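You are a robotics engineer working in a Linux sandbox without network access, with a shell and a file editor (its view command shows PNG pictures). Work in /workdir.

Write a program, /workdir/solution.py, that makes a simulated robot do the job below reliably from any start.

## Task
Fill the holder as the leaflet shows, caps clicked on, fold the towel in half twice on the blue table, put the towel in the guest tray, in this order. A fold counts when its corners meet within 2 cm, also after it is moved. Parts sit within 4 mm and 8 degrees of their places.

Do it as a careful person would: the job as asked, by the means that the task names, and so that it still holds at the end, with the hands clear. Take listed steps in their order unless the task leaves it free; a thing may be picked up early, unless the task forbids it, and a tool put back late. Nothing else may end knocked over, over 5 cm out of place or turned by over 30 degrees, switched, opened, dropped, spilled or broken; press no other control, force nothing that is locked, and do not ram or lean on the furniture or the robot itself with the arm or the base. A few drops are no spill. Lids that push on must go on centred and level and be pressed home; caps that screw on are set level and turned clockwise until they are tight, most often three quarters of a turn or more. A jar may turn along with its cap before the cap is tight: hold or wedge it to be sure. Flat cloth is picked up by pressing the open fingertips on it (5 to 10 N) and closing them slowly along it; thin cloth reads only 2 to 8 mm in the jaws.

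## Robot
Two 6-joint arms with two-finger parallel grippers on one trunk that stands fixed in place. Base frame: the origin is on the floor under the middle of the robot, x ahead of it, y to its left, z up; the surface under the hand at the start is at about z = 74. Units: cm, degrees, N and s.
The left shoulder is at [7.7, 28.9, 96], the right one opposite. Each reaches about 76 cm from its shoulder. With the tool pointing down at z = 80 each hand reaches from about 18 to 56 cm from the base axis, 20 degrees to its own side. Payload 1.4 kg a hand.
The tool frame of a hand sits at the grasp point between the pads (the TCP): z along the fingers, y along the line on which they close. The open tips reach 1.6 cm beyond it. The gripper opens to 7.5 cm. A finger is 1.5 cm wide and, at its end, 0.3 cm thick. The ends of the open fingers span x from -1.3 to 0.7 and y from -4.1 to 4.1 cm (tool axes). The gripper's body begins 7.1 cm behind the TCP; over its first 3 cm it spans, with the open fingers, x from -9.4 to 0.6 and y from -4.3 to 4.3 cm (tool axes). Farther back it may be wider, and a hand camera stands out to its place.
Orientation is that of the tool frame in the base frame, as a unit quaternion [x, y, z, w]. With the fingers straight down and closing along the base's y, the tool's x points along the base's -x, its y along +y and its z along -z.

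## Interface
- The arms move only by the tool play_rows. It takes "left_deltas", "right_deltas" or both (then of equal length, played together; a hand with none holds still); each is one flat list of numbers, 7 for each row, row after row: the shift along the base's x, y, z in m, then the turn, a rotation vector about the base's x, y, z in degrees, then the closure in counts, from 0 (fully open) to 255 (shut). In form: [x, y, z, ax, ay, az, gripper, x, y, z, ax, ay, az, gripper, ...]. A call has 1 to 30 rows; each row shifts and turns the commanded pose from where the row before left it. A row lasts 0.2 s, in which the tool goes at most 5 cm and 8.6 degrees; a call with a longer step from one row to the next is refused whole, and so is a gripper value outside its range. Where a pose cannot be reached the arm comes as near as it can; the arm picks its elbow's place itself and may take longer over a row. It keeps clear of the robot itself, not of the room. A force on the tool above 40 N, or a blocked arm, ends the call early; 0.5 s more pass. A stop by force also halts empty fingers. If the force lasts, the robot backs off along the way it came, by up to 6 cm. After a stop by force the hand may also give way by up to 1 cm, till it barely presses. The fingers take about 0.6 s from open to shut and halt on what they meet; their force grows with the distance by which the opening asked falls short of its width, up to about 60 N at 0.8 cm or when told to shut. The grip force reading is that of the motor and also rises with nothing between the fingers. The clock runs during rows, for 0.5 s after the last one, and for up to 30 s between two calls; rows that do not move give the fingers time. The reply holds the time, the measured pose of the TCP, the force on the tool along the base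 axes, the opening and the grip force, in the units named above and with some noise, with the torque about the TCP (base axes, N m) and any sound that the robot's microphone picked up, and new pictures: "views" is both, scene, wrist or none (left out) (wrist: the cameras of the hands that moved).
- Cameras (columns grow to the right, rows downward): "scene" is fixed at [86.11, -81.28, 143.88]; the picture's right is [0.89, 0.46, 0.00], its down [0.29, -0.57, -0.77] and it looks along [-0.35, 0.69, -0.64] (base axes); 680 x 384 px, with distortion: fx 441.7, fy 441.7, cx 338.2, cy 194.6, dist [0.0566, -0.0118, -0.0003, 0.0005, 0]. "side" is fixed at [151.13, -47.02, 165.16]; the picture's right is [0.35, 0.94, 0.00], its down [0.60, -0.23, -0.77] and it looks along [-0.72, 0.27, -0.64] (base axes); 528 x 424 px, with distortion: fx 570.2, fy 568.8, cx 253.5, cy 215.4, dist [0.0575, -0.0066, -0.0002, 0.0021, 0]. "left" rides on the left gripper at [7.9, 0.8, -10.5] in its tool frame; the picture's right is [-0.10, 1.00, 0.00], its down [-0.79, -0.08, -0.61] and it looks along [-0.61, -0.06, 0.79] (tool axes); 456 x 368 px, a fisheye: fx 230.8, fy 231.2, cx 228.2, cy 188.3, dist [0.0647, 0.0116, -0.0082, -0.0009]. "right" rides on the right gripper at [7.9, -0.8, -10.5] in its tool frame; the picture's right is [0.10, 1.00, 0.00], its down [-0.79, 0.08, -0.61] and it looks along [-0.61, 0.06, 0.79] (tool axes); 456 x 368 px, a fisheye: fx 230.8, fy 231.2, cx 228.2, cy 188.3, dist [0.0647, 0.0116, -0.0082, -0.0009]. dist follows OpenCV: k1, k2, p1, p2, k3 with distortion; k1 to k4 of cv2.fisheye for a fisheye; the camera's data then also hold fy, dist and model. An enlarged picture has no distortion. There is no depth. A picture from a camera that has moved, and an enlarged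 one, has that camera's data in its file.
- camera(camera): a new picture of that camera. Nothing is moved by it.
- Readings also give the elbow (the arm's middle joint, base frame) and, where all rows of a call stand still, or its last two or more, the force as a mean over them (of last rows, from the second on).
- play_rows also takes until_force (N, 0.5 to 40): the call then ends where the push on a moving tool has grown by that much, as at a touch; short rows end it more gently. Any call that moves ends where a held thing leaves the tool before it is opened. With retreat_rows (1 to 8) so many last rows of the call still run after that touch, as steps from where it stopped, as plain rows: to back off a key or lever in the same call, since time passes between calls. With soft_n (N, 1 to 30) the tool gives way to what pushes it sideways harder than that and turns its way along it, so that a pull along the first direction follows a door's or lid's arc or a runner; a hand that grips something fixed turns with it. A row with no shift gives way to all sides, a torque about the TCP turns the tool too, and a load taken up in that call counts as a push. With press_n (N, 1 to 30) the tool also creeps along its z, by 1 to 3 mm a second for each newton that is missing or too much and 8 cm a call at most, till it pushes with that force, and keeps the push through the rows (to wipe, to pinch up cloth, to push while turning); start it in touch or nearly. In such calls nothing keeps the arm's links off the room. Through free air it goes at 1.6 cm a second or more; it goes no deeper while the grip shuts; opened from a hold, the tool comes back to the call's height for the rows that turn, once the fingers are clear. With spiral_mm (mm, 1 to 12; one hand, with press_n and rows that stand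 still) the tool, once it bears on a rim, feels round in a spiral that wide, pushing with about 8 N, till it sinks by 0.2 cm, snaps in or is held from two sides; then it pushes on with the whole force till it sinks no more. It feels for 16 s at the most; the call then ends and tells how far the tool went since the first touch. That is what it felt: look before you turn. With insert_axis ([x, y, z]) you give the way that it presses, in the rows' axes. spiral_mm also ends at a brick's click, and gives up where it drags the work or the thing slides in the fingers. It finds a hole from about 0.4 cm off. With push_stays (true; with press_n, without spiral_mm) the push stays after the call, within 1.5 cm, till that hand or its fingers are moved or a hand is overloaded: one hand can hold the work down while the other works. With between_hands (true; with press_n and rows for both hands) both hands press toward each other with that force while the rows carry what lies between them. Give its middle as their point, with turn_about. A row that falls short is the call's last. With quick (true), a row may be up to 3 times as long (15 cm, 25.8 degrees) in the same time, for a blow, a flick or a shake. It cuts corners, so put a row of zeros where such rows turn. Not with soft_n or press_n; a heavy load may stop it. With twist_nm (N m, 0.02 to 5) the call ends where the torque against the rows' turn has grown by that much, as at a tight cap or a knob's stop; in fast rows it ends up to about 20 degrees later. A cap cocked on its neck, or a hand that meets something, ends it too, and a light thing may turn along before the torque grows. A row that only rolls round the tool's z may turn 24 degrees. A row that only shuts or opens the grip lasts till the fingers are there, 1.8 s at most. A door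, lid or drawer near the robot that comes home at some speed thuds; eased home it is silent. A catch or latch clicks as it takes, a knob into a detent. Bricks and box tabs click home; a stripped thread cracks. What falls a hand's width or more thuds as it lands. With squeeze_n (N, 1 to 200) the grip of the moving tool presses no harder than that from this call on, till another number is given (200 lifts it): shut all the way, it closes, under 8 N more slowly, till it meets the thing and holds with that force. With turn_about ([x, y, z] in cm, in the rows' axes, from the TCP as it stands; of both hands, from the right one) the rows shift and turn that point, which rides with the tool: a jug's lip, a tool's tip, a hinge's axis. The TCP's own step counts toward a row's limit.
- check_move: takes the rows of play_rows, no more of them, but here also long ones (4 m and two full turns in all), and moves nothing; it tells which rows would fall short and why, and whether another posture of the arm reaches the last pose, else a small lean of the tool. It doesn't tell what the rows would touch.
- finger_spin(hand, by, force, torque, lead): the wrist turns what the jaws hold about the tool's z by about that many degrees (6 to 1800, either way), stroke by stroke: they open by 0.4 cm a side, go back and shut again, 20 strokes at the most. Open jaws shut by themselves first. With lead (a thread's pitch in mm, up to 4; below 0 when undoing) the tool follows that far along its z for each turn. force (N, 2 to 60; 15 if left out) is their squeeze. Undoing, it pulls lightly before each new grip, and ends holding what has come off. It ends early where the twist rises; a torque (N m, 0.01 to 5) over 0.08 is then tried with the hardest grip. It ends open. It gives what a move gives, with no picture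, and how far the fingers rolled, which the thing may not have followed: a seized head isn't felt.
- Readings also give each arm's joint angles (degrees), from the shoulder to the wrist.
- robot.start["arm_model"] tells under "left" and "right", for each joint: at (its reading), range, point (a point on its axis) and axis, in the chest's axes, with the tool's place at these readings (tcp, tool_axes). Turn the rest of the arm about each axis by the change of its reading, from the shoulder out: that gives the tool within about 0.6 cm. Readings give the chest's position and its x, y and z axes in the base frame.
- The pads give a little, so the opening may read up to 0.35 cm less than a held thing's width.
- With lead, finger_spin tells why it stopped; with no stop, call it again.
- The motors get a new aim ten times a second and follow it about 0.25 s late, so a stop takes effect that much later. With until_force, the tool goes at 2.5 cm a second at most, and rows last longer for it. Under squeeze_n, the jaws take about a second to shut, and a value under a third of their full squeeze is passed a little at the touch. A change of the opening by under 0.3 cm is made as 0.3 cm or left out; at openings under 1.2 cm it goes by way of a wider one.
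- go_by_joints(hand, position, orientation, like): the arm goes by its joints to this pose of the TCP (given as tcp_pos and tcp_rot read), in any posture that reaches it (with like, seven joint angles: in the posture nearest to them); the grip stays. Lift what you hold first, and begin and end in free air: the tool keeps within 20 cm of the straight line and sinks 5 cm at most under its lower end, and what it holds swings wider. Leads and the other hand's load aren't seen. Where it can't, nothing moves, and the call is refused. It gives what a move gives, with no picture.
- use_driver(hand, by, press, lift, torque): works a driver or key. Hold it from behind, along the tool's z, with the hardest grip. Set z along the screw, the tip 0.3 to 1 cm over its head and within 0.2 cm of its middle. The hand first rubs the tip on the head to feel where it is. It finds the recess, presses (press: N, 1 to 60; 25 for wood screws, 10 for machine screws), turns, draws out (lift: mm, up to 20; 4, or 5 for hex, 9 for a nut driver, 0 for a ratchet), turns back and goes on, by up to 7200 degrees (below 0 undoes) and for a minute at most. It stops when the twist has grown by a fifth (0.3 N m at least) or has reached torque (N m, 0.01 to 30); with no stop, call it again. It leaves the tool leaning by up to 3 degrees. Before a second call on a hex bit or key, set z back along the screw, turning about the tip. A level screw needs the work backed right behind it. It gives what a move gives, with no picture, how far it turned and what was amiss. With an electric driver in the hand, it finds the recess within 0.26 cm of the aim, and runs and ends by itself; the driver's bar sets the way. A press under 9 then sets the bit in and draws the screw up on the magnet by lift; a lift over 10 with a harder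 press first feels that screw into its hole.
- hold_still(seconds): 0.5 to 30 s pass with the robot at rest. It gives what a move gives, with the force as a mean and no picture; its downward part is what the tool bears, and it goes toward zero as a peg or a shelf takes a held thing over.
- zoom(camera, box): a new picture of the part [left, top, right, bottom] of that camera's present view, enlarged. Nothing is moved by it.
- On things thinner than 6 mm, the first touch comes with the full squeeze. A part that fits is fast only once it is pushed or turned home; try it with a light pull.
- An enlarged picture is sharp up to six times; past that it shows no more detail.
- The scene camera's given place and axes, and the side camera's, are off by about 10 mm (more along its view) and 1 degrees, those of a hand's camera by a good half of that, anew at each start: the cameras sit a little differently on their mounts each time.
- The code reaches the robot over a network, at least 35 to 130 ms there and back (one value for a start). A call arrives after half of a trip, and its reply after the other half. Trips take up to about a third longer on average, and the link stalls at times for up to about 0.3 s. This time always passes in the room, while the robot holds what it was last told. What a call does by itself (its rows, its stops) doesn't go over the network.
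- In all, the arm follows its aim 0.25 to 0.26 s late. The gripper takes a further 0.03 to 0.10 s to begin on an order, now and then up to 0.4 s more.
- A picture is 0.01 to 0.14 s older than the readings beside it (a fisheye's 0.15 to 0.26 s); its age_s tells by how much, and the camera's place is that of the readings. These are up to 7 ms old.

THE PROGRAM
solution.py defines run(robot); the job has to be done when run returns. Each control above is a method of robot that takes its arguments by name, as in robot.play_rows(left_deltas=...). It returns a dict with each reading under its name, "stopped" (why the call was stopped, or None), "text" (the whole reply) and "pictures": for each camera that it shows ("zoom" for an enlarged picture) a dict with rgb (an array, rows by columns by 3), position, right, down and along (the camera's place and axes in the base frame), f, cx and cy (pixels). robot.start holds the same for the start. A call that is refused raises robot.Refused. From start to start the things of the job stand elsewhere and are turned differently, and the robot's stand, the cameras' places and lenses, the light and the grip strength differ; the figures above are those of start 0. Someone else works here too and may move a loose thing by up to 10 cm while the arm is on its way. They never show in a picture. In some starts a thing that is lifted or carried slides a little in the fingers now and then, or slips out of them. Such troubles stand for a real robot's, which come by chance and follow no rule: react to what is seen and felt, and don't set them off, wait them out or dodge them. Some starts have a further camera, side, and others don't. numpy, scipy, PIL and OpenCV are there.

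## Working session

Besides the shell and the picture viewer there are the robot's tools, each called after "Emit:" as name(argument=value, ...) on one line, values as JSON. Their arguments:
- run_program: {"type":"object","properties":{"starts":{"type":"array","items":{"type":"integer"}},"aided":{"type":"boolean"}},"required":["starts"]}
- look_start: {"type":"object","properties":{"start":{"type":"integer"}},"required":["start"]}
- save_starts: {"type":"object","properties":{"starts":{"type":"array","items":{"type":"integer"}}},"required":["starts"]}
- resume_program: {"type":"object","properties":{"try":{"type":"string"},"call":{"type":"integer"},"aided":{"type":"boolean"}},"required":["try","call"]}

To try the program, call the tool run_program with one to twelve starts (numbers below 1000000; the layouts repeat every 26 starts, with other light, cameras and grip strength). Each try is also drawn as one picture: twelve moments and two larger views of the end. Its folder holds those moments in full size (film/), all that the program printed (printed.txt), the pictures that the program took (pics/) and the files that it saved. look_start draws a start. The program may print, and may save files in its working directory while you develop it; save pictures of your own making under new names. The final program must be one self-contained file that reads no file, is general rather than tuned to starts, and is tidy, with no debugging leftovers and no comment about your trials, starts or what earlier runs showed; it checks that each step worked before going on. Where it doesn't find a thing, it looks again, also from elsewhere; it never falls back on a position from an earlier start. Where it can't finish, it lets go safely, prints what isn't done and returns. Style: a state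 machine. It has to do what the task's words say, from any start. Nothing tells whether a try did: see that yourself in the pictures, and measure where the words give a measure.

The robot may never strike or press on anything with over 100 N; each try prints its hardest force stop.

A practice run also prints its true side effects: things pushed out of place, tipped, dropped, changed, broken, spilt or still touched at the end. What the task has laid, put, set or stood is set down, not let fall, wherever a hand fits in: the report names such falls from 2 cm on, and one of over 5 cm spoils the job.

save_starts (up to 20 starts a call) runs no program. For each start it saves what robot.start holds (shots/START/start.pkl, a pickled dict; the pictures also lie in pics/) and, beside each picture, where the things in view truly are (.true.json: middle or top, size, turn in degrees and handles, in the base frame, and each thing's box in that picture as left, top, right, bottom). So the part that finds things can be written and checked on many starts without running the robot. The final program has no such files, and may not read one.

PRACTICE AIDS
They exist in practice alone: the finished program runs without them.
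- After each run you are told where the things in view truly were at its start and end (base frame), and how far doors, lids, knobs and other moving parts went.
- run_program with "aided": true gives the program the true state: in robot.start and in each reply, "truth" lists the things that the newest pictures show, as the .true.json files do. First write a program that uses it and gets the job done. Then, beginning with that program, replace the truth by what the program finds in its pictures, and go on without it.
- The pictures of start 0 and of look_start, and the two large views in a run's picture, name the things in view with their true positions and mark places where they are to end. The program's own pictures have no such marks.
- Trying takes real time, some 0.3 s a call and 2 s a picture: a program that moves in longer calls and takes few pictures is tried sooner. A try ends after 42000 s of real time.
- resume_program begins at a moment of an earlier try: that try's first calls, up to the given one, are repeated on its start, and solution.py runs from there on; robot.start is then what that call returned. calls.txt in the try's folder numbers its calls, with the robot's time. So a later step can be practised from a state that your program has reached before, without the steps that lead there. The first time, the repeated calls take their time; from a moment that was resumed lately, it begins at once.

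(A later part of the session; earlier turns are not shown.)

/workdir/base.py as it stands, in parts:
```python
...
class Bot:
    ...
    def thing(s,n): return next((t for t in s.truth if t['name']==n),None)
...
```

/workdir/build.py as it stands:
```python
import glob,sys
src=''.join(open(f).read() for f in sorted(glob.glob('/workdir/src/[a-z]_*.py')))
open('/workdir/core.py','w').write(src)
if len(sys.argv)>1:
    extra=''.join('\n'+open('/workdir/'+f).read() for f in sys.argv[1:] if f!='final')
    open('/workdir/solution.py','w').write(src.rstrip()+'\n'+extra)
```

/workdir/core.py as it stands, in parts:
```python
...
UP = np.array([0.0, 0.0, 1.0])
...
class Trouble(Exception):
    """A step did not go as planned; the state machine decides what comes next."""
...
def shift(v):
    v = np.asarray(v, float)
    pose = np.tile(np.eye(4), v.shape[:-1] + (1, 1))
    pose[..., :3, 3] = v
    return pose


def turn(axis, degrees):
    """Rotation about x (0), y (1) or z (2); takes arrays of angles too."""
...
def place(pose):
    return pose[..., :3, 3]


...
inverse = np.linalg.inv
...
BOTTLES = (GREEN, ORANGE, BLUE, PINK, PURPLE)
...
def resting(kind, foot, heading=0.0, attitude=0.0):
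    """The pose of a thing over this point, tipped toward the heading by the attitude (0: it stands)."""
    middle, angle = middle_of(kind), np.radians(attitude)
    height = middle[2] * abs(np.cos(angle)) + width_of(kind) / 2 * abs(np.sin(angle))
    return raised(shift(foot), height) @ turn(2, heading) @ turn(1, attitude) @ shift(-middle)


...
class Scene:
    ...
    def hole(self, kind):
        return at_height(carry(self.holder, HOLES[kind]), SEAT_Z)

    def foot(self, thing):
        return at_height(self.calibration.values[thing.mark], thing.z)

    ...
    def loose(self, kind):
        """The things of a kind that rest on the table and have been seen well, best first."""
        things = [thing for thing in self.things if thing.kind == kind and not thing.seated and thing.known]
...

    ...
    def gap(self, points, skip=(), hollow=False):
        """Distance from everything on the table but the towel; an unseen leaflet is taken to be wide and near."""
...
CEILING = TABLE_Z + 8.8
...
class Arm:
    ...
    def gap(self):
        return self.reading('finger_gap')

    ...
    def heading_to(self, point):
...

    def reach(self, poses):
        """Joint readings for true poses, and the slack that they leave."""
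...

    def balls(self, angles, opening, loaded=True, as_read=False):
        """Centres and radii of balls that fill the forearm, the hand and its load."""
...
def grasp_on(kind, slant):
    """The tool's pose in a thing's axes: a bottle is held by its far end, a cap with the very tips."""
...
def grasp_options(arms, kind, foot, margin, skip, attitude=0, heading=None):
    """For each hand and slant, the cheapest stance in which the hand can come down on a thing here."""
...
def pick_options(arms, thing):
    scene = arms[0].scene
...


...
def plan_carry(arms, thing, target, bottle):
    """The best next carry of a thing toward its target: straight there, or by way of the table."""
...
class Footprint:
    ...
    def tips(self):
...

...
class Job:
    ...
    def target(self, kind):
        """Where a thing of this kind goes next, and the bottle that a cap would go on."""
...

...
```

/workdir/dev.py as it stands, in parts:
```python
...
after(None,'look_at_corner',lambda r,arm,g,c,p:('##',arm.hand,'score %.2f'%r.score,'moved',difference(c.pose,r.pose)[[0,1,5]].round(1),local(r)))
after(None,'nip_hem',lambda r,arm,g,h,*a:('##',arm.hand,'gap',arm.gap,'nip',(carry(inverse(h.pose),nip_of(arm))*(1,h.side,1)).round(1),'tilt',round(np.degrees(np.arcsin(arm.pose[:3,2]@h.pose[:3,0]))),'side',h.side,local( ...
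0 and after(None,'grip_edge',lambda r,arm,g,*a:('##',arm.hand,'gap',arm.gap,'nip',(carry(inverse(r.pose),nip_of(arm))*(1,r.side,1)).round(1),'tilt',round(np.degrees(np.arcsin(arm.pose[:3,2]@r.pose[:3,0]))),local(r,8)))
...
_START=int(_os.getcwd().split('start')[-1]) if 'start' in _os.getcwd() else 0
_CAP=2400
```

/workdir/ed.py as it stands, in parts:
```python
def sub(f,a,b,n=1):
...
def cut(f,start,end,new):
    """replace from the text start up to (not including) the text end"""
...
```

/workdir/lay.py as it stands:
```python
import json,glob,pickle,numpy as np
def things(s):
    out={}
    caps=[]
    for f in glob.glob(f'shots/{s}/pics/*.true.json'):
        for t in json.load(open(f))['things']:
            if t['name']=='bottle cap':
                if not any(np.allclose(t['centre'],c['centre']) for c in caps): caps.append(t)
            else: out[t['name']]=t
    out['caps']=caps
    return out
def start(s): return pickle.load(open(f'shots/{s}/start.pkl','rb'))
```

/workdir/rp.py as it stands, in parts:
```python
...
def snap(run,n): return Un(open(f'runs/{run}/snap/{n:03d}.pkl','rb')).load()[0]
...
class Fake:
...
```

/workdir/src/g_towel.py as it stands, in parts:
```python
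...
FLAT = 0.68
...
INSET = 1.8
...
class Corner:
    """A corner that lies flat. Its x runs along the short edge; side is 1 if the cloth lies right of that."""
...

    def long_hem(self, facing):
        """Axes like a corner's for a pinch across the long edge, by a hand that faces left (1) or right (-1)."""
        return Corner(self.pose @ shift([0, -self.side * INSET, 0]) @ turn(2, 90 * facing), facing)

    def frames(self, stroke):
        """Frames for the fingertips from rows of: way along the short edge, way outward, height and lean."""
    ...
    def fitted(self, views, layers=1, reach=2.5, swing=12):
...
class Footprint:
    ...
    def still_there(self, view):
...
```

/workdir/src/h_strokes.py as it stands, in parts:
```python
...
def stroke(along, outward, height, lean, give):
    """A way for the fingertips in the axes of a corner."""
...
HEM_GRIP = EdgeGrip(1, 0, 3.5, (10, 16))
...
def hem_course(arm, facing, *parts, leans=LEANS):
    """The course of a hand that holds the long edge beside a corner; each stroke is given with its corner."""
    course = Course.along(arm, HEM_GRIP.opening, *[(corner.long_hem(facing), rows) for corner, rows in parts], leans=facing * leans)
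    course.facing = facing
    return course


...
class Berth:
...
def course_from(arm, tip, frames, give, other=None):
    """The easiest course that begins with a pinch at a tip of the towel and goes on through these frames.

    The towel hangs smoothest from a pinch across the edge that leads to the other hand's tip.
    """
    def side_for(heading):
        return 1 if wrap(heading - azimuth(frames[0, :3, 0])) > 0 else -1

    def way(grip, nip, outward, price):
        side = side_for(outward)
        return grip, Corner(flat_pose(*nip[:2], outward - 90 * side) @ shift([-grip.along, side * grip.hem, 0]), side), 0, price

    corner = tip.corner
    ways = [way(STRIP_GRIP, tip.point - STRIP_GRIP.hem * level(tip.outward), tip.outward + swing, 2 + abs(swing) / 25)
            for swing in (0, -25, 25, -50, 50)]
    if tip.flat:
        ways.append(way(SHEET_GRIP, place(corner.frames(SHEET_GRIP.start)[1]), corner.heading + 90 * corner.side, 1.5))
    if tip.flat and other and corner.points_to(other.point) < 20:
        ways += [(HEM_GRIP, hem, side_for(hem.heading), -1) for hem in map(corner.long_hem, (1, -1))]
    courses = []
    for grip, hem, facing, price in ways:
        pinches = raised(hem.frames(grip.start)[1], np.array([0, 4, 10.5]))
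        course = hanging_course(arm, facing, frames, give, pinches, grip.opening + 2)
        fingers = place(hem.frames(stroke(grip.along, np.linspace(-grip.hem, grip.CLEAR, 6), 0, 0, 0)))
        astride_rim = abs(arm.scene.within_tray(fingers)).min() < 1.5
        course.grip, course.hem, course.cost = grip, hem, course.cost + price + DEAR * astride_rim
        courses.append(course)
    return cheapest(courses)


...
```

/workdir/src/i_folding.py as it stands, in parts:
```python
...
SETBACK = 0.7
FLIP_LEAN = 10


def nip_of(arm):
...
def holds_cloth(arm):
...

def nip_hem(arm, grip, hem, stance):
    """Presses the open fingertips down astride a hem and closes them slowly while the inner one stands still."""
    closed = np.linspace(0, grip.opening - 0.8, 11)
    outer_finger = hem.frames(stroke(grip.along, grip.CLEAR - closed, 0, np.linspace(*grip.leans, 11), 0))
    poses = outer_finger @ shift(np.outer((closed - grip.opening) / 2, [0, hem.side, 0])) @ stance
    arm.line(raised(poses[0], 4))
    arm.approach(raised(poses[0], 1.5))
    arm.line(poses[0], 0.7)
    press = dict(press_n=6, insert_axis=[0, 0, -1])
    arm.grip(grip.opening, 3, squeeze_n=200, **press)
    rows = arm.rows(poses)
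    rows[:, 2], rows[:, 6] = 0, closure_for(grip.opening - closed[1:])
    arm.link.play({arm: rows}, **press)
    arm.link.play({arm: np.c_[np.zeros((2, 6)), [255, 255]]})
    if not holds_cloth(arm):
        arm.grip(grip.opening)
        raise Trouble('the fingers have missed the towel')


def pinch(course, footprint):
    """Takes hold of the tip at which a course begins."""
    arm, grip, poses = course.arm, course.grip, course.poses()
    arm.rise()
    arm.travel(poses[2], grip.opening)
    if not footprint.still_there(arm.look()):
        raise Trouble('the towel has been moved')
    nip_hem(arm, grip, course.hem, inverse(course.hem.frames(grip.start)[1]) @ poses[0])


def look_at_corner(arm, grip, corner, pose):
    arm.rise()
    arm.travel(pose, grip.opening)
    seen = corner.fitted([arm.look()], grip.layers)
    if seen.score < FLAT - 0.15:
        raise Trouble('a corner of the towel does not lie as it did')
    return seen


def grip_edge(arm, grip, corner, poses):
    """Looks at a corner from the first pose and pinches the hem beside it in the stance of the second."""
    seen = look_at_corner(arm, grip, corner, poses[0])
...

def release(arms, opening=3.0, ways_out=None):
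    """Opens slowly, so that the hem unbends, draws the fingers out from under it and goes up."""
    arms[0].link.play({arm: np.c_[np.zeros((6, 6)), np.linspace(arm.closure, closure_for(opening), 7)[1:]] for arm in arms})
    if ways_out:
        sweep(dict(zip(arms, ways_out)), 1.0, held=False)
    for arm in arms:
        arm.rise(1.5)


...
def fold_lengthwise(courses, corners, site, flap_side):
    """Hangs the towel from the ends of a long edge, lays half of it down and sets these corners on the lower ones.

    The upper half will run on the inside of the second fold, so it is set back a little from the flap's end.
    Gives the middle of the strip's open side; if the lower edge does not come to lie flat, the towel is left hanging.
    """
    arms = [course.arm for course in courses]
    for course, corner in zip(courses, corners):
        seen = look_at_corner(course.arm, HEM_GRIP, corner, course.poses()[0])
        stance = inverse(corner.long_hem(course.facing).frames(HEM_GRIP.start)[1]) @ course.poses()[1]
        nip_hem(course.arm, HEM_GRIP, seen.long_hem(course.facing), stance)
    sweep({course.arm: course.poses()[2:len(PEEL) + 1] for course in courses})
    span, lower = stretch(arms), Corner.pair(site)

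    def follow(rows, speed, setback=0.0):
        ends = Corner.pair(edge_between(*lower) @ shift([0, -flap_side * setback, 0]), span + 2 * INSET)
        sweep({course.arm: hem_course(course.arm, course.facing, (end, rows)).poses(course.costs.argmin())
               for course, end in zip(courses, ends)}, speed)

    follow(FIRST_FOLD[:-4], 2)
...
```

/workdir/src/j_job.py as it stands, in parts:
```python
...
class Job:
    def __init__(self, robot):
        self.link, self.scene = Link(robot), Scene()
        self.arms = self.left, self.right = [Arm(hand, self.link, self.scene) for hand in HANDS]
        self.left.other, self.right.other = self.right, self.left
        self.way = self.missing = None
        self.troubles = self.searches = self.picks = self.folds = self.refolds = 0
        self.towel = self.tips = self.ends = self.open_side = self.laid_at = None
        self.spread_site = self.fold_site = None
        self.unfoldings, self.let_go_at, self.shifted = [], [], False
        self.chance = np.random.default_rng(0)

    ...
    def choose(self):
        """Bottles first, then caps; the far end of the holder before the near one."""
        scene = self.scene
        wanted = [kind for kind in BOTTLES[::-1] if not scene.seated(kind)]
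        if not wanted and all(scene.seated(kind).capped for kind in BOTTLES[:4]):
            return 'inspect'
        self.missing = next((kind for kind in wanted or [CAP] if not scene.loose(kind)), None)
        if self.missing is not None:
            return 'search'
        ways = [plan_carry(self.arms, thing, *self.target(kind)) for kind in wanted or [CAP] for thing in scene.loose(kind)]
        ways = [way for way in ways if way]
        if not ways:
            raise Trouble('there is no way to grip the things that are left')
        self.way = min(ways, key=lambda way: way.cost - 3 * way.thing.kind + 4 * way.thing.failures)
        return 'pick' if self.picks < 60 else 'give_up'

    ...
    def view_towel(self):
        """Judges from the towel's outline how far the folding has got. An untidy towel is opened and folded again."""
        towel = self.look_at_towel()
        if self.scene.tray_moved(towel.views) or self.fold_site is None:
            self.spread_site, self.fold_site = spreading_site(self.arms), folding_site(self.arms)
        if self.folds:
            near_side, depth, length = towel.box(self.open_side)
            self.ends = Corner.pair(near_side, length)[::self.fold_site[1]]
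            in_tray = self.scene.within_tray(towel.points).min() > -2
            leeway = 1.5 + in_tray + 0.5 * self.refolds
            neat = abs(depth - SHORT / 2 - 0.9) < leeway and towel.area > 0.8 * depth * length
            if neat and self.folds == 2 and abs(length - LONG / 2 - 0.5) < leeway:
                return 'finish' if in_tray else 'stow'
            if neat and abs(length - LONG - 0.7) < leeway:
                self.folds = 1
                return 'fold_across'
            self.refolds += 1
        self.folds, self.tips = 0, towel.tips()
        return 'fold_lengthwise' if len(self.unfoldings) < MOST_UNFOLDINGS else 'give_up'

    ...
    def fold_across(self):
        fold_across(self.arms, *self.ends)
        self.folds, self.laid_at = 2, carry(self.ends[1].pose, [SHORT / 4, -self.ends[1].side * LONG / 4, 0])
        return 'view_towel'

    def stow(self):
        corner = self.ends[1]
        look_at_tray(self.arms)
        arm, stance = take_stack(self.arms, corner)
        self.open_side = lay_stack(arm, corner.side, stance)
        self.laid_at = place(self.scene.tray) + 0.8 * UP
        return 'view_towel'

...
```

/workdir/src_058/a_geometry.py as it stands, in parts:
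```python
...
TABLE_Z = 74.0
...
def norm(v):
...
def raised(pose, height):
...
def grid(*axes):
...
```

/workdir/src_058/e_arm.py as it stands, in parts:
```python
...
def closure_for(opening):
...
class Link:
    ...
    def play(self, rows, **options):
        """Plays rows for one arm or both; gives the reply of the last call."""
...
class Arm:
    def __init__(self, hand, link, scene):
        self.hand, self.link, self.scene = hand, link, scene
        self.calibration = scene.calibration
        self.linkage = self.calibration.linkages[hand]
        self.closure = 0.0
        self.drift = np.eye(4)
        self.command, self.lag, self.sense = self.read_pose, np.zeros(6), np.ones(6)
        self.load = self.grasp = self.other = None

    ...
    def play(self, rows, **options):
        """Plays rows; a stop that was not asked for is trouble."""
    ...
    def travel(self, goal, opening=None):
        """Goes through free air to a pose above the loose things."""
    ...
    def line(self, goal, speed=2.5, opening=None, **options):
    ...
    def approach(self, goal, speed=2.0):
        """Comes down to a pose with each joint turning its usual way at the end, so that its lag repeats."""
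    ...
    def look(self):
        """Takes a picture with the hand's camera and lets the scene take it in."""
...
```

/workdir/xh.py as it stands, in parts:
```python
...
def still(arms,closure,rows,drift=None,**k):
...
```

```bash
cd /workdir && grep -E "^==|TROUBLE|way |things" runs/058_start118/log.txt | cut -c1-260 | head -40; cat rp.py; df -h /workdir | tail -1; du -sh runs
```

```text
== survey call 0 real 0
   things [(0, [28.3, 39.3], 5.5), (1, [48.8, 37.2], 6.8), (3, [32.5, 12.3], 7.8), (4, [25.7, 16.1], 4.6), (5, [34.5, 33.7], 6.2), (2, [42.2, 7.0], 9.1), (5, [56.1, 28.8], 8.8), (5, [45.0, 12.1], 7.9), (5, [47.2, 17.6], 7.8)]
== choose call 26 real 48
   way lotion left slant 52.5 [-33.69   0.  ] [-20.69   0.  ] cost 7.2 final True at [32.53 12.31 74.  ] to [67.81  6.66 74.8 ]
== pick call 26 real 50
== put call 35 real 63
== choose call 46 real 83
   way body wash left slant 50.0 [-47.8   0. ] [-18.65   0.  ] cost 6.7 final True at [41.71  6.99 74.  ] to [63.76 10.5  74.8 ]
== pick call 46 real 84
== put call 55 real 98
== choose call 66 real 115
   way hair oil left slant 30.0 [9.28 0.  ] [-16.08   0.  ] cost 5.6 final True at [48.66 36.97 74.  ] to [59.66 14.53 74.8 ]
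== pick call 66 real 116
== put call 75 real 128
== choose call 86 real 147
   way shampoo left slant 20.0 [67.36  0.  ] [-13.08   0.  ] cost 5.3 final True at [28.06 39.07 74.  ] to [55.71 18.45 74.8 ]
== pick call 86 real 148
== put call 95 real 160
== choose call 106 real 180
   TROUBLE there is no way to grip the things that are left
== recover call 106 real 180
== choose call 107 real 181
   TROUBLE there is no way to grip the things that are left
== recover call 107 real 181
== choose call 107 real 181
   TROUBLE there is no way to grip the things that are left
== recover call 107 real 181
== choose call 107 real 181
   TROUBLE there is no way to grip the things that are left
== recover call 107 real 182
== choose call 107 real 182
   TROUBLE there is no way to grip the things that are left
== recover call 107 real 182
== choose call 107 real 182
   TROUBLE there is no way to grip the things that are left
== recover call 107 real 182
== choose call 107 real 182
   TROUBLE there is no way to grip the things that are left
== recover call 107 real 183
== choose call 107 real 183
"""offline replay helpers"""
import pickle,glob,os,sys
import core
from core import *
import lay
np.set_printoptions(precision=2,suppress=True,linewidth=200,legacy='1.25')
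class Un(pickle.Unpickler):
    def find_class(self,m,n): return getattr(core,n) if hasattr(core,n) and 'numpy' not in m and m!='builtins' else super().find_class(m,n)
def snap(run,n): return Un(open(f'runs/{run}/snap/{n:03d}.pkl','rb')).load()[0]
def calls(run):
    C=pickle.load(open(f'runs/{run}/calls.pkl','rb'))
    n0=int(open(f'runs/{run}/log.txt').read().split('call ')[1].split()[0])
    return {n0+i+1:c for i,c in enumerate(C)}
def picture(run,C,n):
    (cam,p),=C[n][2]['pictures'].items(); p=dict(p); p['rgb']=cv2.imread(f'runs/{run}/my/{n:03d}_{cam}.png')[...,::-1].copy(); return cam,p
def start(run):
    f=f'runs/{run}/start.pkl'
    return pickle.load(open(f,'rb')) if os.path.exists(f) else lay.start(int(run.split('start')[1]))
class Fake:
    class Refused(Exception): pass
    def __init__(s,run): s.start=start(run)
def draw(view,pts,col=(255,0,0),img=None,z=2):
    if img is None: img=cv2.resize(np.clip(view.image,0,255).astype(np.uint8),None,fx=z,fy=z,interpolation=cv2.INTER_CUBIC)
    for p in view.project(np.reshape(pts,(-1,3))):
        if np.isfinite(p).all() and abs(p).max()<5000: cv2.circle(img,tuple(np.round((p+.5)*z-.5).astype(int).tolist()),1,col,-1)
    return img
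def show(imgs,cols=3,f='v/a.png'):
    h=max(i.shape[0] for i in imgs); w=max(i.shape[1] for i in imgs); rows=-(-len(imgs)//cols)
    M=np.zeros((rows*h,min(cols,len(imgs))*w,3),np.uint8)
    for k,i in enumerate(imgs): M[k//cols*h:k//cols*h+i.shape[0],k%cols*w:k%cols*w+i.shape[1]]=i
    cv2.imwrite(f,M[...,::-1])
COL=np.array([(0,200,0),(255,128,0),(0,0,255),(255,100,170),(150,60,220),(255,255,255),(70,100,140),(230,200,30),(120,70,30),(150,150,150),(0,0,0),(60,0,0)],np.uint8)
def survey_views(run,job,last=30):
    S=start(run); C=calls(run); cal=job.scene.calibration; cnt={}; out=[]
    for cam,p in list(S['pictures'].items())+[picture(run,C,n) for n in C if n<=last and C[n][0]=='camera']:
        v=View(p,job.scene.blues.get(cam)); v.camera=cam; v.shot=cnt[cam]=cnt.get(cam,-1)+1; cal.aim(v); out.append(v)
    return out
def top(v,c,z,r=24,cell=.2):
    ax=np.arange(-r,r,cell); P=grid(ax+c[0],ax+c[1],[z]).reshape(len(ax),len(ax),3)[::-1,::-1]
    return v.sample(v.image,v.project(P)).astype(np.uint8).copy(),COL[v.label_at(P)]
/dev/vda        252G   23G   59G  28% /
21G	runs
```

```bash
cd /workdir && ls runs/058_start118/snap/ | tr '\n' ' '; cat > q5.py <<'E'
from rp import *
run='058_start118'
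job=snap(run,106); job.link.robot=Fake(run)
sc=job.scene
print([(t.kind,sc.foot(t).round(1).tolist(),t.attitude,t.seated) for t in sc.things])
t=sc.loose(4)[0]
picks=pick_options(job.arms,t); print({(a.hand,s):(round(v[0],1),v[1]) for (a,s),v in picks.items()})
tg,b=job.target(4); print(tg)
puts=grasp_options(job.arms,4,tg,1.0,[t,b]); print({(a.hand,s):(round(v[0],1),v[1]) for (a,s),v in puts.items()})
for th in lay.things(14): print(th['name'],th.get('centre'),th.get('tilt'))
E
python q5.py; grep -l "no way to grip" runs/*/log.txt; for r in runs/*_start{14,40,66,92}; do echo $r; grep -E "way talc" $r/log.txt | cut -c1-200; done
```

```text
000.pkl 026.pkl 035.pkl 046.pkl 055.pkl 066.pkl 075.pkl 086.pkl 095.pkl 106.pkl 107.pkl [(4, [25.5, 15.9, 74.0], 0, False), (5, [34.3, 33.6, 74.0], 0, False), (5, [55.9, 28.8, 74.0], 0, False), (5, [44.8, 12.0, 74.0], 0, False), (5, [46.9, 17.5, 74.0], 0, False), (3, [67.8, 6.3, 74.8], 0, True), (2, [63.9, 10.5, 74.8], 0, True), (1, [59.9, 14.4, 74.8], 0, True), (0, [55.8, 18.4, 74.8], 0, True)]
{('left', 0.0): (1.6, array([-35.89,   0.  ])), ('left', 10.0): (1.7, array([-50.89,   0.  ])), ('left', -32.0): (3.5, array([24.11,  0.  ])), ('left', -40.0): (4.0, array([39.11,  0.  ])), ('left', 30.0): (2.7, array([-65.89,   0.  ])), ('left', 54.5): (3.8, array([-80.89,   0.  ])), ('left', -46.0): (4.3, array([39.11,  0.  ])), ('left', 38.0): (3.0, array([-65.89,   0.  ])), ('left', 20.0): (2.3, array([-65.89,   0.  ])), ('left', 65.0): (5.6, array([-80.89,   0.  ])), ('left', 52.5): (3.8, array([-80.89,   0.  ])), ('left', 50.0): (3.6, array([-80.89,   0.  ])), ('left', 60.0): (4.2, array([-80.89,   0.  ])), ('left', -22.0): (2.5, array([-35.89,   0.  ])), ('left', 45.0): (3.4, array([-80.89,   0.  ])), ('left', -12.0): (2.0, array([-35.89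,   0.  ])), ('right', 10.0): (3.3, array([67.04,  0.  ])), ('right', 65.0): (5.3, array([82.04,  0.  ])), ('right', 0.0): (3.2, array([-37.96,   0.  ])), ('right', -46.0): (4.6, array([-37.96,   0.  ])), ('right', 60.0): (3.8, array([82.04,  0.  ])), ('right', -40.0): (4.3, array([-37.96,   0.  ])), ('right', 54.5): (3.5, array([82.04,  0.  ])), ('right', 20.0): (2.0, array([67.04,  0.  ])), ('right', 52.5): (3.4, array([82.04,  0.  ])), ('right', 50.0): (3.3, array([82.04,  0.  ])), ('right', -32.0): (4.0, array([-37.96,   0.  ])), ('right', 45.0): (3.1, array([82.04,  0.  ])), ('right', -22.0): (3.6, array([-37.96,   0.  ])), ('right', 38.0): (2.8, array([82.04,  0.  ])), ('right', 30.0): (2.5, array([82.04,  0.  ])), ('right', -12.0): (3.4, array([-37.96,   0.  ]))}
[71.5   2.63 74.8 ]
{}
runs/017_start0/log.txt
runs/017_start8/log.txt
runs/023_start18/log.txt
runs/023_start4/log.txt
runs/058_start118/log.txt
runs/018_start14
   way talc right slant 65.0 [82.53  0.  ] [42.17  0.  ] cost 18.8 final True at [25.28 16.63 74.  ] to [71.54  3.64 74.8 ]
runs/*_start40
runs/056_start66
   way talc right slant 65.0 [82.01  0.  ] [41.76  0.  ] cost 17.6 final True at [25.55 16.09 74.  ] to [71.64  3.11 74.8 ]
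runs/*_start92Traceback (most recent call last):
  File "/workdir/q5.py", line 10, in <module>
    for th in lay.things(14): print(th['name'],th.get('centre'),th.get('tilt'))
                                    ~~^^^^^^^^
TypeError: string indices must be integers, not 'str'
grep: runs/*_start40/log.txt: No such file or directory
grep: runs/*_start92/log.txt: No such file or directory
```

```bash
cd /workdir && grep -E "  way " runs/056_start66/log.txt | cut -c1-200 | head -6; cat > q5.py <<'E'
from rp import *
run='058_start118'
job=snap(run,106); job.link.robot=Fake(run)
sc=job.scene
t=sc.loose(4)[0]; foot,b=job.target(4); kind=4
for arm in job.arms:
    print(arm.hand,arm.linkage.base,norm((foot-arm.linkage.base)[:2]))
    choices=grid([50,55,60,65,70,75,80],arm.heading_to(foot)+np.arange(-30,31,7.5),[0])
    slant, headings, attitudes = choices.T
    poses = resting(kind, foot, headings, attitudes) @ grasp_on(kind, slant)
    rise = CEILING + 1.5 - foot[2]
    angles, slack = arm.reach(raised(poses, np.linspace(0, 1, 5)[:, None] * rise))
    sl = np.minimum(slack[:3].min(0), slack.min(0) + 1.2)
    centres, radii = arm.balls(angles, 4.2, loaded=False)
    th=(arm.scene.gap(centres, [t])-radii).min((0,2)); tb=(centres[..., 2] - TABLE_Z + 0.2 + 9 * (radii < 1.3) - radii).min((0,2))
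    for i in range(len(choices)):
        if sl[i]>-1: print(choices[i,:2],'slack %.1f things %.2f table %.2f'%(sl[i],th[i],tb[i]))
E
python q5.py; sed -n 1,200p src/a_geometry.py | grep -n "def solve" -A45
```

```text
   way lotion left slant 52.5 [-33.92   0.  ] [-20.53   0.  ] cost 7.1 final True at [32.26 12.34 74.  ] to [67.62  6.93 74.8 ]
   way body wash left slant 50.0 [-47.36   0.  ] [-18.3   0. ] cost 6.7 final True at [41.95  7.22 74.  ] to [63.67 10.93 74.8 ]
   way hair oil left slant 30.0 [9.97 0.  ] [-15.78   0.  ] cost 5.5 final True at [48.64 37.5  74.  ] to [59.66 14.84 74.8 ]
   way shampoo left slant 20.0 [67.92  0.  ] [-12.63   0.  ] cost 5.3 final True at [28.06 39.33 74.  ] to [55.68 18.86 74.8 ]
   way talc right slant 65.0 [82.01  0.  ] [41.76  0.  ] cost 17.6 final True at [25.55 16.09 74.  ] to [71.64  3.11 74.8 ]
   way cap left slant 50.0 [-0.99  0.  ] [-20.58   0.  ] cost 7.0 final True at [55.9  29.14 74.  ] to [67.81  6.8  81.  ]
left [ 6. 30. 96.] 70.99145701156978
[ 60.   -37.68] slack -0.5 things -1.28 table 2.85
[ 60.   -30.18] slack 0.9 things -0.26 table 2.85
[ 60.   -22.68] slack 1.4 things -0.80 table 2.85
[ 60.   -15.18] slack 1.0 things -1.17 table 2.85
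[60.   -7.68] slack -0.4 things -1.17 table 2.85
[ 65.   -45.18] slack 1.7 things -1.54 table 1.58
[ 65.   -37.68] slack 4.2 things -1.17 table 1.58
[ 65.   -30.18] slack 5.7 things -1.01 table 1.58
[ 65.   -22.68] slack 6.2 things -0.94 table 1.58
[ 65.   -15.18] slack 5.7 things -1.44 table 1.58
[65.   -7.68] slack 4.3 things -1.44 table 1.58
[65.   -0.18] slack 1.9 things -1.44 table 1.58
[ 70.   -52.68] slack 1.8 things -1.90 table 0.32
[ 70.   -45.18] slack 5.2 things -2.28 table 0.32
[ 70.   -37.68] slack 7.7 things -2.28 table 0.32
[ 70.   -30.18] slack 9.2 things -1.54 table 0.32
[ 70.   -22.68] slack 9.7 things -1.13 table 0.32
[ 70.   -15.18] slack 9.3 things -1.66 table 0.32
[70.   -7.68] slack 7.8 things -1.73 table 0.32
[70.   -0.18] slack 5.4 things -1.72 table 0.33
[70.    7.32] slack 2.1 things -1.12 table 0.33
[ 75.   -52.68] slack 4.1 things -1.95 table -0.90
[ 75.   -45.18] slack 7.5 things -3.50 table -0.90
[ 75.   -37.68] slack 10.1 things -3.50 table -0.90
[ 75.   -30.18] slack 11.6 things -1.64 table -0.90
[ 75.   -22.68] slack 12.2 things -1.21 table -0.90
[ 75.   -15.18] slack 11.7 things -1.77 table -0.90
[75.   -7.68] slack 10.2 things -2.02 table -0.90
[75.   -0.18] slack 7.7 things -1.69 table -0.90
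[75.    7.32] slack 4.4 things -1.16 table -0.90
[ 80.   -52.68] slack 5.6 things -2.02 table -2.09
[ 80.   -45.18] slack 9.1 things -3.82 table -2.09
[ 80.   -37.68] slack 11.7 things -3.56 table -2.09
[ 80.   -30.18] slack 13.3 things -1.77 table -2.09
[ 80.   -22.68] slack 13.8 things -1.20 table -2.09
[ 80.   -15.18] slack 13.3 things -1.85 table -2.08
[80.   -7.68] slack 11.8 things -2.23 table -2.08
[80.   -0.18] slack 9.3 things -1.65 table -2.08
[80.    7.32] slack 5.8 things -1.09 table -2.08
right [  6. -30.  96.] 73.1770624545269
[65.   11.48] slack -0.1 things -0.85 table 1.58
[65.   18.98] slack 1.4 things -0.40 table 1.58
[65.   26.48] slack 1.9 things -0.04 table 1.58
[65.   33.98] slack 1.5 things 0.20 table 1.58
[65.   41.48] slack 0.0 things 0.52 table 1.58
[70.    3.98] slack 1.1 things -1.40 table 0.32
[70.   11.48] slack 3.5 things -0.90 table 0.32
[70.   18.98] slack 5.0 things -0.33 table 0.32
[70.   26.48] slack 5.5 things -0.05 table 0.32
[70.   33.98] slack 5.1 things 0.26 table 0.32
[70.   41.48] slack 3.6 things 0.56 table 0.32
[70.   48.98] slack 1.2 things 0.70 table 0.32
[75.   -3.52] slack 0.0 things -1.96 table -0.90
[75.    3.98] slack 3.4 things -1.34 table -0.90
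[75.   11.48] slack 6.0 things -0.83 table -0.90
[75.   18.98] slack 7.5 things -0.31 table -0.90
[75.   26.48] slack 8.0 things -0.02 table -0.90
[75.   33.98] slack 7.6 things 0.33 table -0.90
[75.   41.48] slack 6.1 things 0.58 table -0.90
[75.   48.98] slack 3.6 things 0.76 table -0.90
[75.   56.48] slack 0.2 things 0.81 table -0.90
[80.   -3.52] slack 1.5 things -1.94 table -2.09
[80.    3.98] slack 5.0 things -1.37 table -2.09
[80.   11.48] slack 7.6 things -0.73 table -2.09
[80.   18.98] slack 9.2 things -0.31 table -2.09
[80.   26.48] slack 9.7 things 0.02 table -2.09
[80.   33.98] slack 9.2 things 0.41 table -2.09
[80.   41.48] slack 7.7 things 0.61 table -2.09
[80.   48.98] slack 5.2 things 0.84 table -2.09
[80.   56.48] slack 1.7 things 0.81 table -2.09
176:    def solve(self, pose):
177-        """Joint angles for tool poses, and how many cm farther the arm could stretch."""
178-        wrist = place(pose @ shift(-self.TCP)) - self.base
179-        yaw = azimuth(wrist)
180-        m = turn(2, -yaw) @ pose @ FINGERS_DOWN
181-        swing = -np.arcsin(np.clip(m[..., 1, 2], -1, 1))
182-        pitch = np.arctan2(m[..., 0, 2], m[..., 2, 2])
183-        roll = np.arctan2(m[..., 1, 0], m[..., 1, 1])
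184-        out = norm(wrist[..., :2]) - 2 + 7.4 * np.sin(pitch)
185-        high = wrist[..., 2] + 7.4 * np.cos(pitch)
186-        upper, fore = 26.4, np.hypot(24.5, 6)
187-        cosine = (out ** 2 + high ** 2 - upper ** 2 - fore ** 2) / (2 * upper * fore)
188-        bend = np.arccos(np.clip(cosine, -1, 1))
189-        shoulder = np.arctan2(out, high) - np.arctan2(fore * np.sin(bend), upper + fore * np.cos(bend))
190-        elbow = bend - np.pi / 2 + np.arctan2(6, 24.5)
191-        rest = np.degrees(np.stack([shoulder, elbow, pitch - shoulder - elbow, swing, roll], -1))
192-        return wrap(np.concatenate([np.asarray(yaw)[..., None], rest], -1)), upper + fore - np.hypot(out, high)
193-
194-    def slack(self, angles):
195-        """Degrees left to the nearest joint limit."""
196-        return np.minimum(angles - self.low, self.high - angles).min(-1)
197-
198-
```

```bash
cd /workdir && cat > q5.py <<'E'
from rp import *
import glob
for f in sorted(glob.glob('runs/05[678]_start*/snap')):
    run=f.split('/')[1]
    ns=sorted(int(x[:-4]) for x in os.listdir(f) if x[0].isdigit())
    if len(ns)<2: continue
    try: job=snap(run,ns[1])
    except Exception as e: print(run,e); continue
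    job.link.robot=Fake(run); sc=job.scene
    far=[round(min(norm((sc.hole(k)-a.linkage.base)[:2]) for a in job.arms)) for k in BOTTLES]
    if max(far)<62: continue
    out=[]
    for k in BOTTLES:
        w=[plan_carry(job.arms,t,*job.target(k)) for t in sc.loose(k)][:1]
        out.append(w and w[0] and (round(w[0].cost,1),w[0].arm.hand[0],w[0].slant,w[0].final))
    print(run,int(run.split('start')[1])%26,far,out,flush=True)
E
python q5.py
```

```text
056_start52 0 [52, 58, 63, 68, 70] [(7.1, 'l', -12.0, True), (5.9, 'l', 30.0, True), (6.5, 'l', 50.0, True), (6.9, 'r', 54.5, True), (7.6, 'r', 60.0, True)]
056_start59 7 [49, 53, 57, 62, 66] [(4.5, 'l', 10.0, True), (5.1, 'l', 20.0, True), (6.0, 'l', 30.0, True), (6.7, 'l', 38.0, True), (7.3, 'l', 50.0, True)]
056_start66 14 [51, 56, 61, 66, 71] [(5.3, 'l', 20.0, True), (5.5, 'l', 30.0, True), (6.7, 'l', 50.0, True), (7.1, 'l', 52.5, True), (10.7, 'l', 65.0, True)]
057_start81 3 [63, 64, 62, 60, 58] [(6.5, 'l', 38.0, True), (8.2, 'l', 60.0, True), [], (7.9, 'l', 60.0, True), (6.2, 'r', 30.0, True)]
057_start87 9 [59, 61, 63, 63, 61] [(6.1, 'l', 38.0, True), (6.7, 'l', 50.0, True), (6.7, 'l', 50.0, True), (6.7, 'l', 52.5, True), (7.9, 'l', 60.0, True)]
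057_start89 11 [46, 51, 55, 60, 65] [(4.0, 'l', 10.0, True), (4.7, 'l', 20.0, True), (5.5, 'l', 30.0, True), (6.4, 'l', 38.0, True), (7.3, 'l', 50.0, True)]
057_start93 15 [44, 49, 54, 59, 65] [(3.9, 'l', 10.0, True), (4.7, 'l', 10.0, True), (5.3, 'l', 20.0, True), (6.0, 'l', 38.0, True), (6.7, 'l', 50.0, True)]
057_start94 16 [53, 58, 63, 68, 71] [(5.0, 'l', 20.0, True), (8.7, 'r', 52.5, True), (7.2, 'l', 50.0, True), (7.4, 'l', 54.5, True), (12.9, 'l', 10.0, False)]
057_start95 17 [44, 49, 54, 59, 64] [(4.2, 'l', 10.0, True), (5.2, 'l', 10.0, True), (5.8, 'l', 20.0, True), (6.4, 'l', 38.0, True), (6.9, 'l', 50.0, True)]
058_start104 0 [53, 58, 63, 68, 70] [(7.3, 'l', -12.0, True), (6.0, 'l', 30.0, True), (6.5, 'l', 50.0, True), (7.0, 'r', 54.5, True), (7.6, 'r', 60.0, True)]
058_start107 3 [62, 63, 61, 59, 57] [(6.7, 'l', 50.0, True), (8.5, 'l', 60.0, True), (6.4, 'r', 38.0, True), (8.2, 'l', 60.0, True), (6.2, 'r', 38.0, True)]
058_start115 11 [46, 51, 56, 61, 66] [(4.0, 'l', 10.0, True), (4.7, 'l', 20.0, True), (5.5, 'l', 30.0, True), (6.4, 'l', 38.0, True), (7.3, 'l', 50.0, True)]
058_start118 14 [51, 56, 61, 66, 71] [(5.3, 'l', 20.0, True), (5.6, 'l', 30.0, True), (6.7, 'l', 50.0, True), (7.2, 'l', 52.5, True), (10.9, 'l', 65.0, True)]
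058_start121 17 [44, 49, 54, 59, 64] [(4.2, 'l', 10.0, True), (5.3, 'l', 20.0, True), (5.8, 'l', 30.0, True), (6.4, 'l', 38.0, True), (6.9, 'l', 50.0, True)]
```

```bash
cd /workdir && cat ed.py && cat > e1.py <<'E'
from ed import *
sub('j_job.py','way.cost - 3 * way.thing.kind + 4 * way.thing.failures','way.cost - 6 * way.thing.kind + 5 * way.thing.failures')
cut('i_folding.py','def nip_hem','def release','''def nip_hem(arm, grip, hem, stance):
    """Presses the open fingertips down astride a hem and closes them slowly while the inner one stands still.

    Tells whether they hold the cloth. After a miss the hand leans a little otherwise the next time.
    """
    closed, leans = np.linspace(0, grip.opening - 0.8, 11), np.linspace(*grip.leans, 11) + RETRY_LEANS[arm.misses % 4]
    outer_finger = hem.frames(stroke(grip.along, grip.CLEAR - closed, 0, leans, 0))
    poses = outer_finger @ shift(np.outer((closed - grip.opening) / 2, [0, hem.side, 0])) @ stance
    arm.line(raised(poses[0], 4))
    arm.approach(raised(poses[0], 1.5))
    arm.line(poses[0], 0.7)
    press = dict(press_n=6, insert_axis=[0, 0, -1])
    arm.grip(grip.opening, 3, squeeze_n=200, **press)
    rows = arm.rows(poses)
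    rows[:, 2], rows[:, 6] = 0, closure_for(grip.opening - closed[1:])
    arm.link.play({arm: rows}, **press)
    arm.link.play({arm: np.c_[np.zeros((2, 6)), [255, 255]]})
    arm.misses = 0 if holds_cloth(arm) else arm.misses + 1
    if arm.misses:
        arm.grip(1.5)
        arm.line(raised(arm.pose, 4))
        arm.grip(grip.opening)
    return not arm.misses


def pinch(course, footprint):
    """Takes hold of the tip at which a course begins; a miss has pushed the hem in a little."""
    arm, grip, hem, poses = course.arm, course.grip, course.hem, course.poses()
    arm.rise()
    arm.travel(poses[2], grip.opening)
    if not footprint.still_there(arm.look()):
        raise Trouble('the towel has been moved')
    stance = inverse(hem.frames(grip.start)[1]) @ poses[0]
    if not any(nip_hem(arm, grip, Corner(hem.pose @ shift([0, -hem.side * inward, 0]), hem.side), stance) for inward in (0, 0.7, 1.5)):
        raise Trouble('the fingers have missed the towel')


def look_at_corner(arm, grip, corner, pose):
    arm.rise()
    arm.travel(pose, grip.opening)
    seen = corner.fitted([arm.look()], grip.layers)
    if seen.score < FLAT - 0.15:
        raise Trouble('a corner of the towel does not lie as it did')
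    return seen


def grip_edge(arm, grip, corner, poses, facing=0):
    """Looks at a corner from the first pose and pinches the hem beside it in the stance of the second."""
    stance = inverse(corner.hem(facing).frames(grip.start)[1]) @ poses[1]
    for _ in range(3):
        corner = look_at_corner(arm, grip, corner, poses[0])
        if nip_hem(arm, grip, corner.hem(facing), stance):
            return corner
    raise Trouble('the fingers have missed the towel')


''')
sub('i_folding.py','''        seen = look_at_corner(course.arm, HEM_GRIP, corner, course.poses()[0])
        stance = inverse(corner.long_hem(course.facing).frames(HEM_GRIP.start)[1]) @ course.poses()[1]
        nip_hem(course.arm, HEM_GRIP, seen.long_hem(course.facing), stance)
''','''        grip_edge(course.arm, HEM_GRIP, corner, course.poses(), course.facing)
''')
sub('i_folding.py','FLIP_LEAN = 10\n','FLIP_LEAN = 10\nRETRY_LEANS = (0, -5, 4, -8)\n')
sub('g_towel.py','''    def long_hem(self, facing):
        """Axes like a corner's for a pinch across the long edge, by a hand that faces left (1) or right (-1)."""
        return Corner(self.pose @ shift([0, -self.side * INSET, 0]) @ turn(2, 90 * facing), facing)
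''','''    def hem(self, facing):
        """Axes for a pinch across the short edge (0), or across the long one by a hand that faces left (1) or right (-1)."""
        return Corner(self.pose @ shift([0, -self.side * INSET, 0]) @ turn(2, 90 * facing), facing) if facing else self
''')
sub('h_strokes.py','corner.long_hem(facing)','corner.hem(facing)')
sub('h_strokes.py','map(corner.long_hem,','map(corner.hem,')
sub('e_arm.py','        self.closure = 0.0\n','        self.closure, self.misses = 0.0, 0\n')
E
python e1.py; sed -i "s/after(None,'nip_hem',lambda r,arm,g,h,\*a:('##',arm.hand,/after(None,'nip_hem',lambda r,arm,g,h,*a:('##','ok' if r else 'MISS%d'%arm.misses,'op',g.opening,arm.hand,/" dev.py; python build.py dev.py && timeout 500 python mock.py 058_start107 396 2>&1 | tail -20; cat mock.py | head -50; cat tl lw
```

```text
def sub(f,a,b,n=1):
    f='/workdir/src/'+f if '/' not in f else f
    s=open(f).read(); assert s.count(a)>=1,(f,a); assert n!=1 or s.count(a)==1,('many',a); open(f,'w').write(s.replace(a,b))
def cut(f,start,end,new):
    """replace from the text start up to (not including) the text end"""
    f='/workdir/src/'+f
    s=open(f).read(); i=s.index(start); j=len(s) if end is None else s.index(end,i+1); open(f,'w').write(s[:i]+new+s[j:])
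Done: the holder is filled and the folded towel lies in the tray.
"""kinematic dry run of solution.py from the snapshot in resume.txt:  python mock.py RUN CALL"""
import sys,os,pickle,runpy,numpy as np
run,n=sys.argv[1],int(sys.argv[2]); d='/workdir/runs/mock_'+run.split('_')[1]; os.makedirs(d,exist_ok=True)
C=pickle.load(open(f'/workdir/runs/{run}/calls.pkl','rb')); tr=[c[2]['truth'] for c in C if c[2].get('truth')][-1]
tr2=[c[2]['truth'] for c in pickle.load(open(f'/workdir/runs/{os.environ.get("TR",run)}/calls.pkl','rb')) if c[2].get('truth')][-1]
os.chdir(d); G=runpy.run_path('/workdir/solution.py'); G=G['run'].__globals__
class R:
    class Refused(Exception): pass
    start={**next(c[2] for c in C[:n][::-1] if 'left_tcp_pos' in c[2]),'truth':tr}
def call(self,control,**k):
    r=self.readings; out=dict(stopped=None,text='',time_s=0,truth=tr if len(G['_CALLS'])<int(os.environ.get('AT',0)) else tr2)
    for h in G['HANDS']:
        if h+'_deltas' in k:
            P=G['shift'](r[h+'_tcp_pos']); P[:3,:3]=G['Rotation'].from_quat(r[h+'_tcp_rot']).as_matrix()
            rows=np.reshape(k[h+'_deltas'],(-1,7))
            assert (np.linalg.norm(rows[:,:3],axis=1)<=.05).all() and (np.linalg.norm(rows[:,3:6],axis=1)<=8.6).all(),'row too long'
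            for row in rows: P=G['stepped'](P,row[:6]*G['ROW_UNITS'])
            lk=G['Linkage'](h); a=lk.solve(P)[0]; s=lk.side
            r[h+'_joint angles']=[-s*a[0],a[1],0,a[2]+90,a[3]+90,s*a[4]+90,s*a[5]]
            r[h+'_tcp_pos']=P[:3,3]; r[h+'_tcp_rot']=G['Rotation'].from_matrix(P[:3,:3]).as_quat(); r[h+'_finger_gap']=max(.4,7.5*(1-rows[-1,6]/255))
    return {**r,**out,'pictures':{}}
G['_call']=call; G['Arm'].look=lambda s:None; G['shot']=lambda *a,**k:None; G['zoomin']=G['zoomtip']=lambda *a,**k:None; G['_snap']=lambda *a:None
def _f(s,*a,**k): return G['Corner'](s.pose,s.side,1.0)
G['Corner'].fitted=_f; G['film']=lambda *a:None; G['release']=G['_release']; G['Footprint'].still_there=lambda *a:True
G['Job'].view_towel=lambda s:'finish'; G['holds_cloth']=lambda a:a.closure>250
G['run'](R())
#!/usr/bin/env python3
"""compact towel log: tl RUN [from] [to]"""
import sys,re,glob
a=[int(x) for x in sys.argv[2:]]+[0,9999][len(sys.argv)-2:]
for r in sorted(glob.glob('/workdir/runs/%s*/log.txt'%sys.argv[1]) if '_' not in sys.argv[1] else ['/workdir/runs/%s/log.txt'%sys.argv[1]]):
    print('\n###',r.split('/')[3],end=''); n=0; on=False
    for l in open(r):
        if l[0].isdigit(): n=int(l.split()[0])
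        if '== inspect' in l or '== shift_towel' in l or '## view' in l: on=True
        if not a[0]<=n<=a[1] or not (on or 'Error' in l): continue
        l=re.sub(r' +',' ',l.strip()).replace('left','L').replace('right','R').replace("'",'').replace(', ',',')
        if '## view' in l: print('\n%d'%n,'A'+l.split()[3],'open',l.split('open ')[1].split()[0],end=' ')
        elif '## tips' in l: print('['+' '.join(('%s'%c if float(d)<2 else 'x')+'*'*(float(s)>.68 and float(f)>.25 and float(w)>.6) for c,d,s,f,w in re.findall(r'\((c\d):([\d.]+),([-\d.]+),([\d.]+),([-\d.]+)',l))+']',end=' ')
        elif '## released' in l:
            d=[float(x) for x in re.search(r'd03,12 (\S+) (\S+) 01,23 (\S+) (\S+) 02,13 (\S+) (\S+)',l).groups()]
            if max(d[:2])<5: print('| REL',d[:2] if d[2]>10 else d,end=' ')
        elif 'pinch ##' in l: w=l.split(); print('|',w[2]+w[4],w[7],w[9],end=' ')
        elif '##' in l: print('|',l.replace('## ','').replace('look_at_corner','look').replace('score ','').replace('[ ','[').replace('. ',' '),end=' ')
        elif 'TROUBLE' in l or 'Error' in l: print('|',l[:70],end=' ')
print()
#!/bin/bash
# lw RUN from to [width]
awk -v a=$2 -v b=$3 '$1+0>=a && $1+0>0{p=1} $1+0>b{exit} p{print}' runs/$1/log.txt | grep -v "approach \[" | sed "s/{'squeeze_n.*1\]}//; s/{'press_n.*1\]}//; s/look_with_either>//; s/>pass_through//; s/the commanded.*//" | cut -c1-${4:-190}
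```

```bash
cd /workdir && cat > e1.py <<'E'
from ed import *
sub('j_job.py','self.folds = self.refolds = 0','self.folds = self.refolds = self.tries = 0')
sub('j_job.py','''and towel.area > 0.8 * depth * length
''','''and towel.area > 0.8 * depth * length and self.tries < 4
''')
sub('j_job.py','''        self.folds, self.tips = 0, towel.tips()
''','''        self.folds, self.tries, self.tips = 0, 0, towel.tips()
''')
sub('j_job.py','''        fold_across(self.arms, *self.ends)
        self.folds, self.laid_at = 2,''','''        self.tries += 1
        fold_across(self.arms, *self.ends)
        self.tries = 0
        self.folds, self.laid_at = 2,''')
sub('j_job.py','''        corner = self.ends[1]
''','''        corner = self.ends[1]
        self.tries += 1
''')
sub('j_job.py','''        self.laid_at = place(self.scene.tray) + 0.8 * UP
''','''        self.tries, self.laid_at = 0, place(self.scene.tray) + 0.8 * UP
''')
E
python e1.py; sed -i 's/_CAP=2400/_CAP=2700/' dev.py; python build.py dev.py && timeout 500 python mock.py 058_start107 396 2>&1 | tail -3; for r in runs/0[0-4]* runs/05[0-7]*; do rm -rf $r/snap; done; du -sh runs
```

```text
Done: the holder is filled and the folded towel lies in the tray.
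8.8G	runs
```

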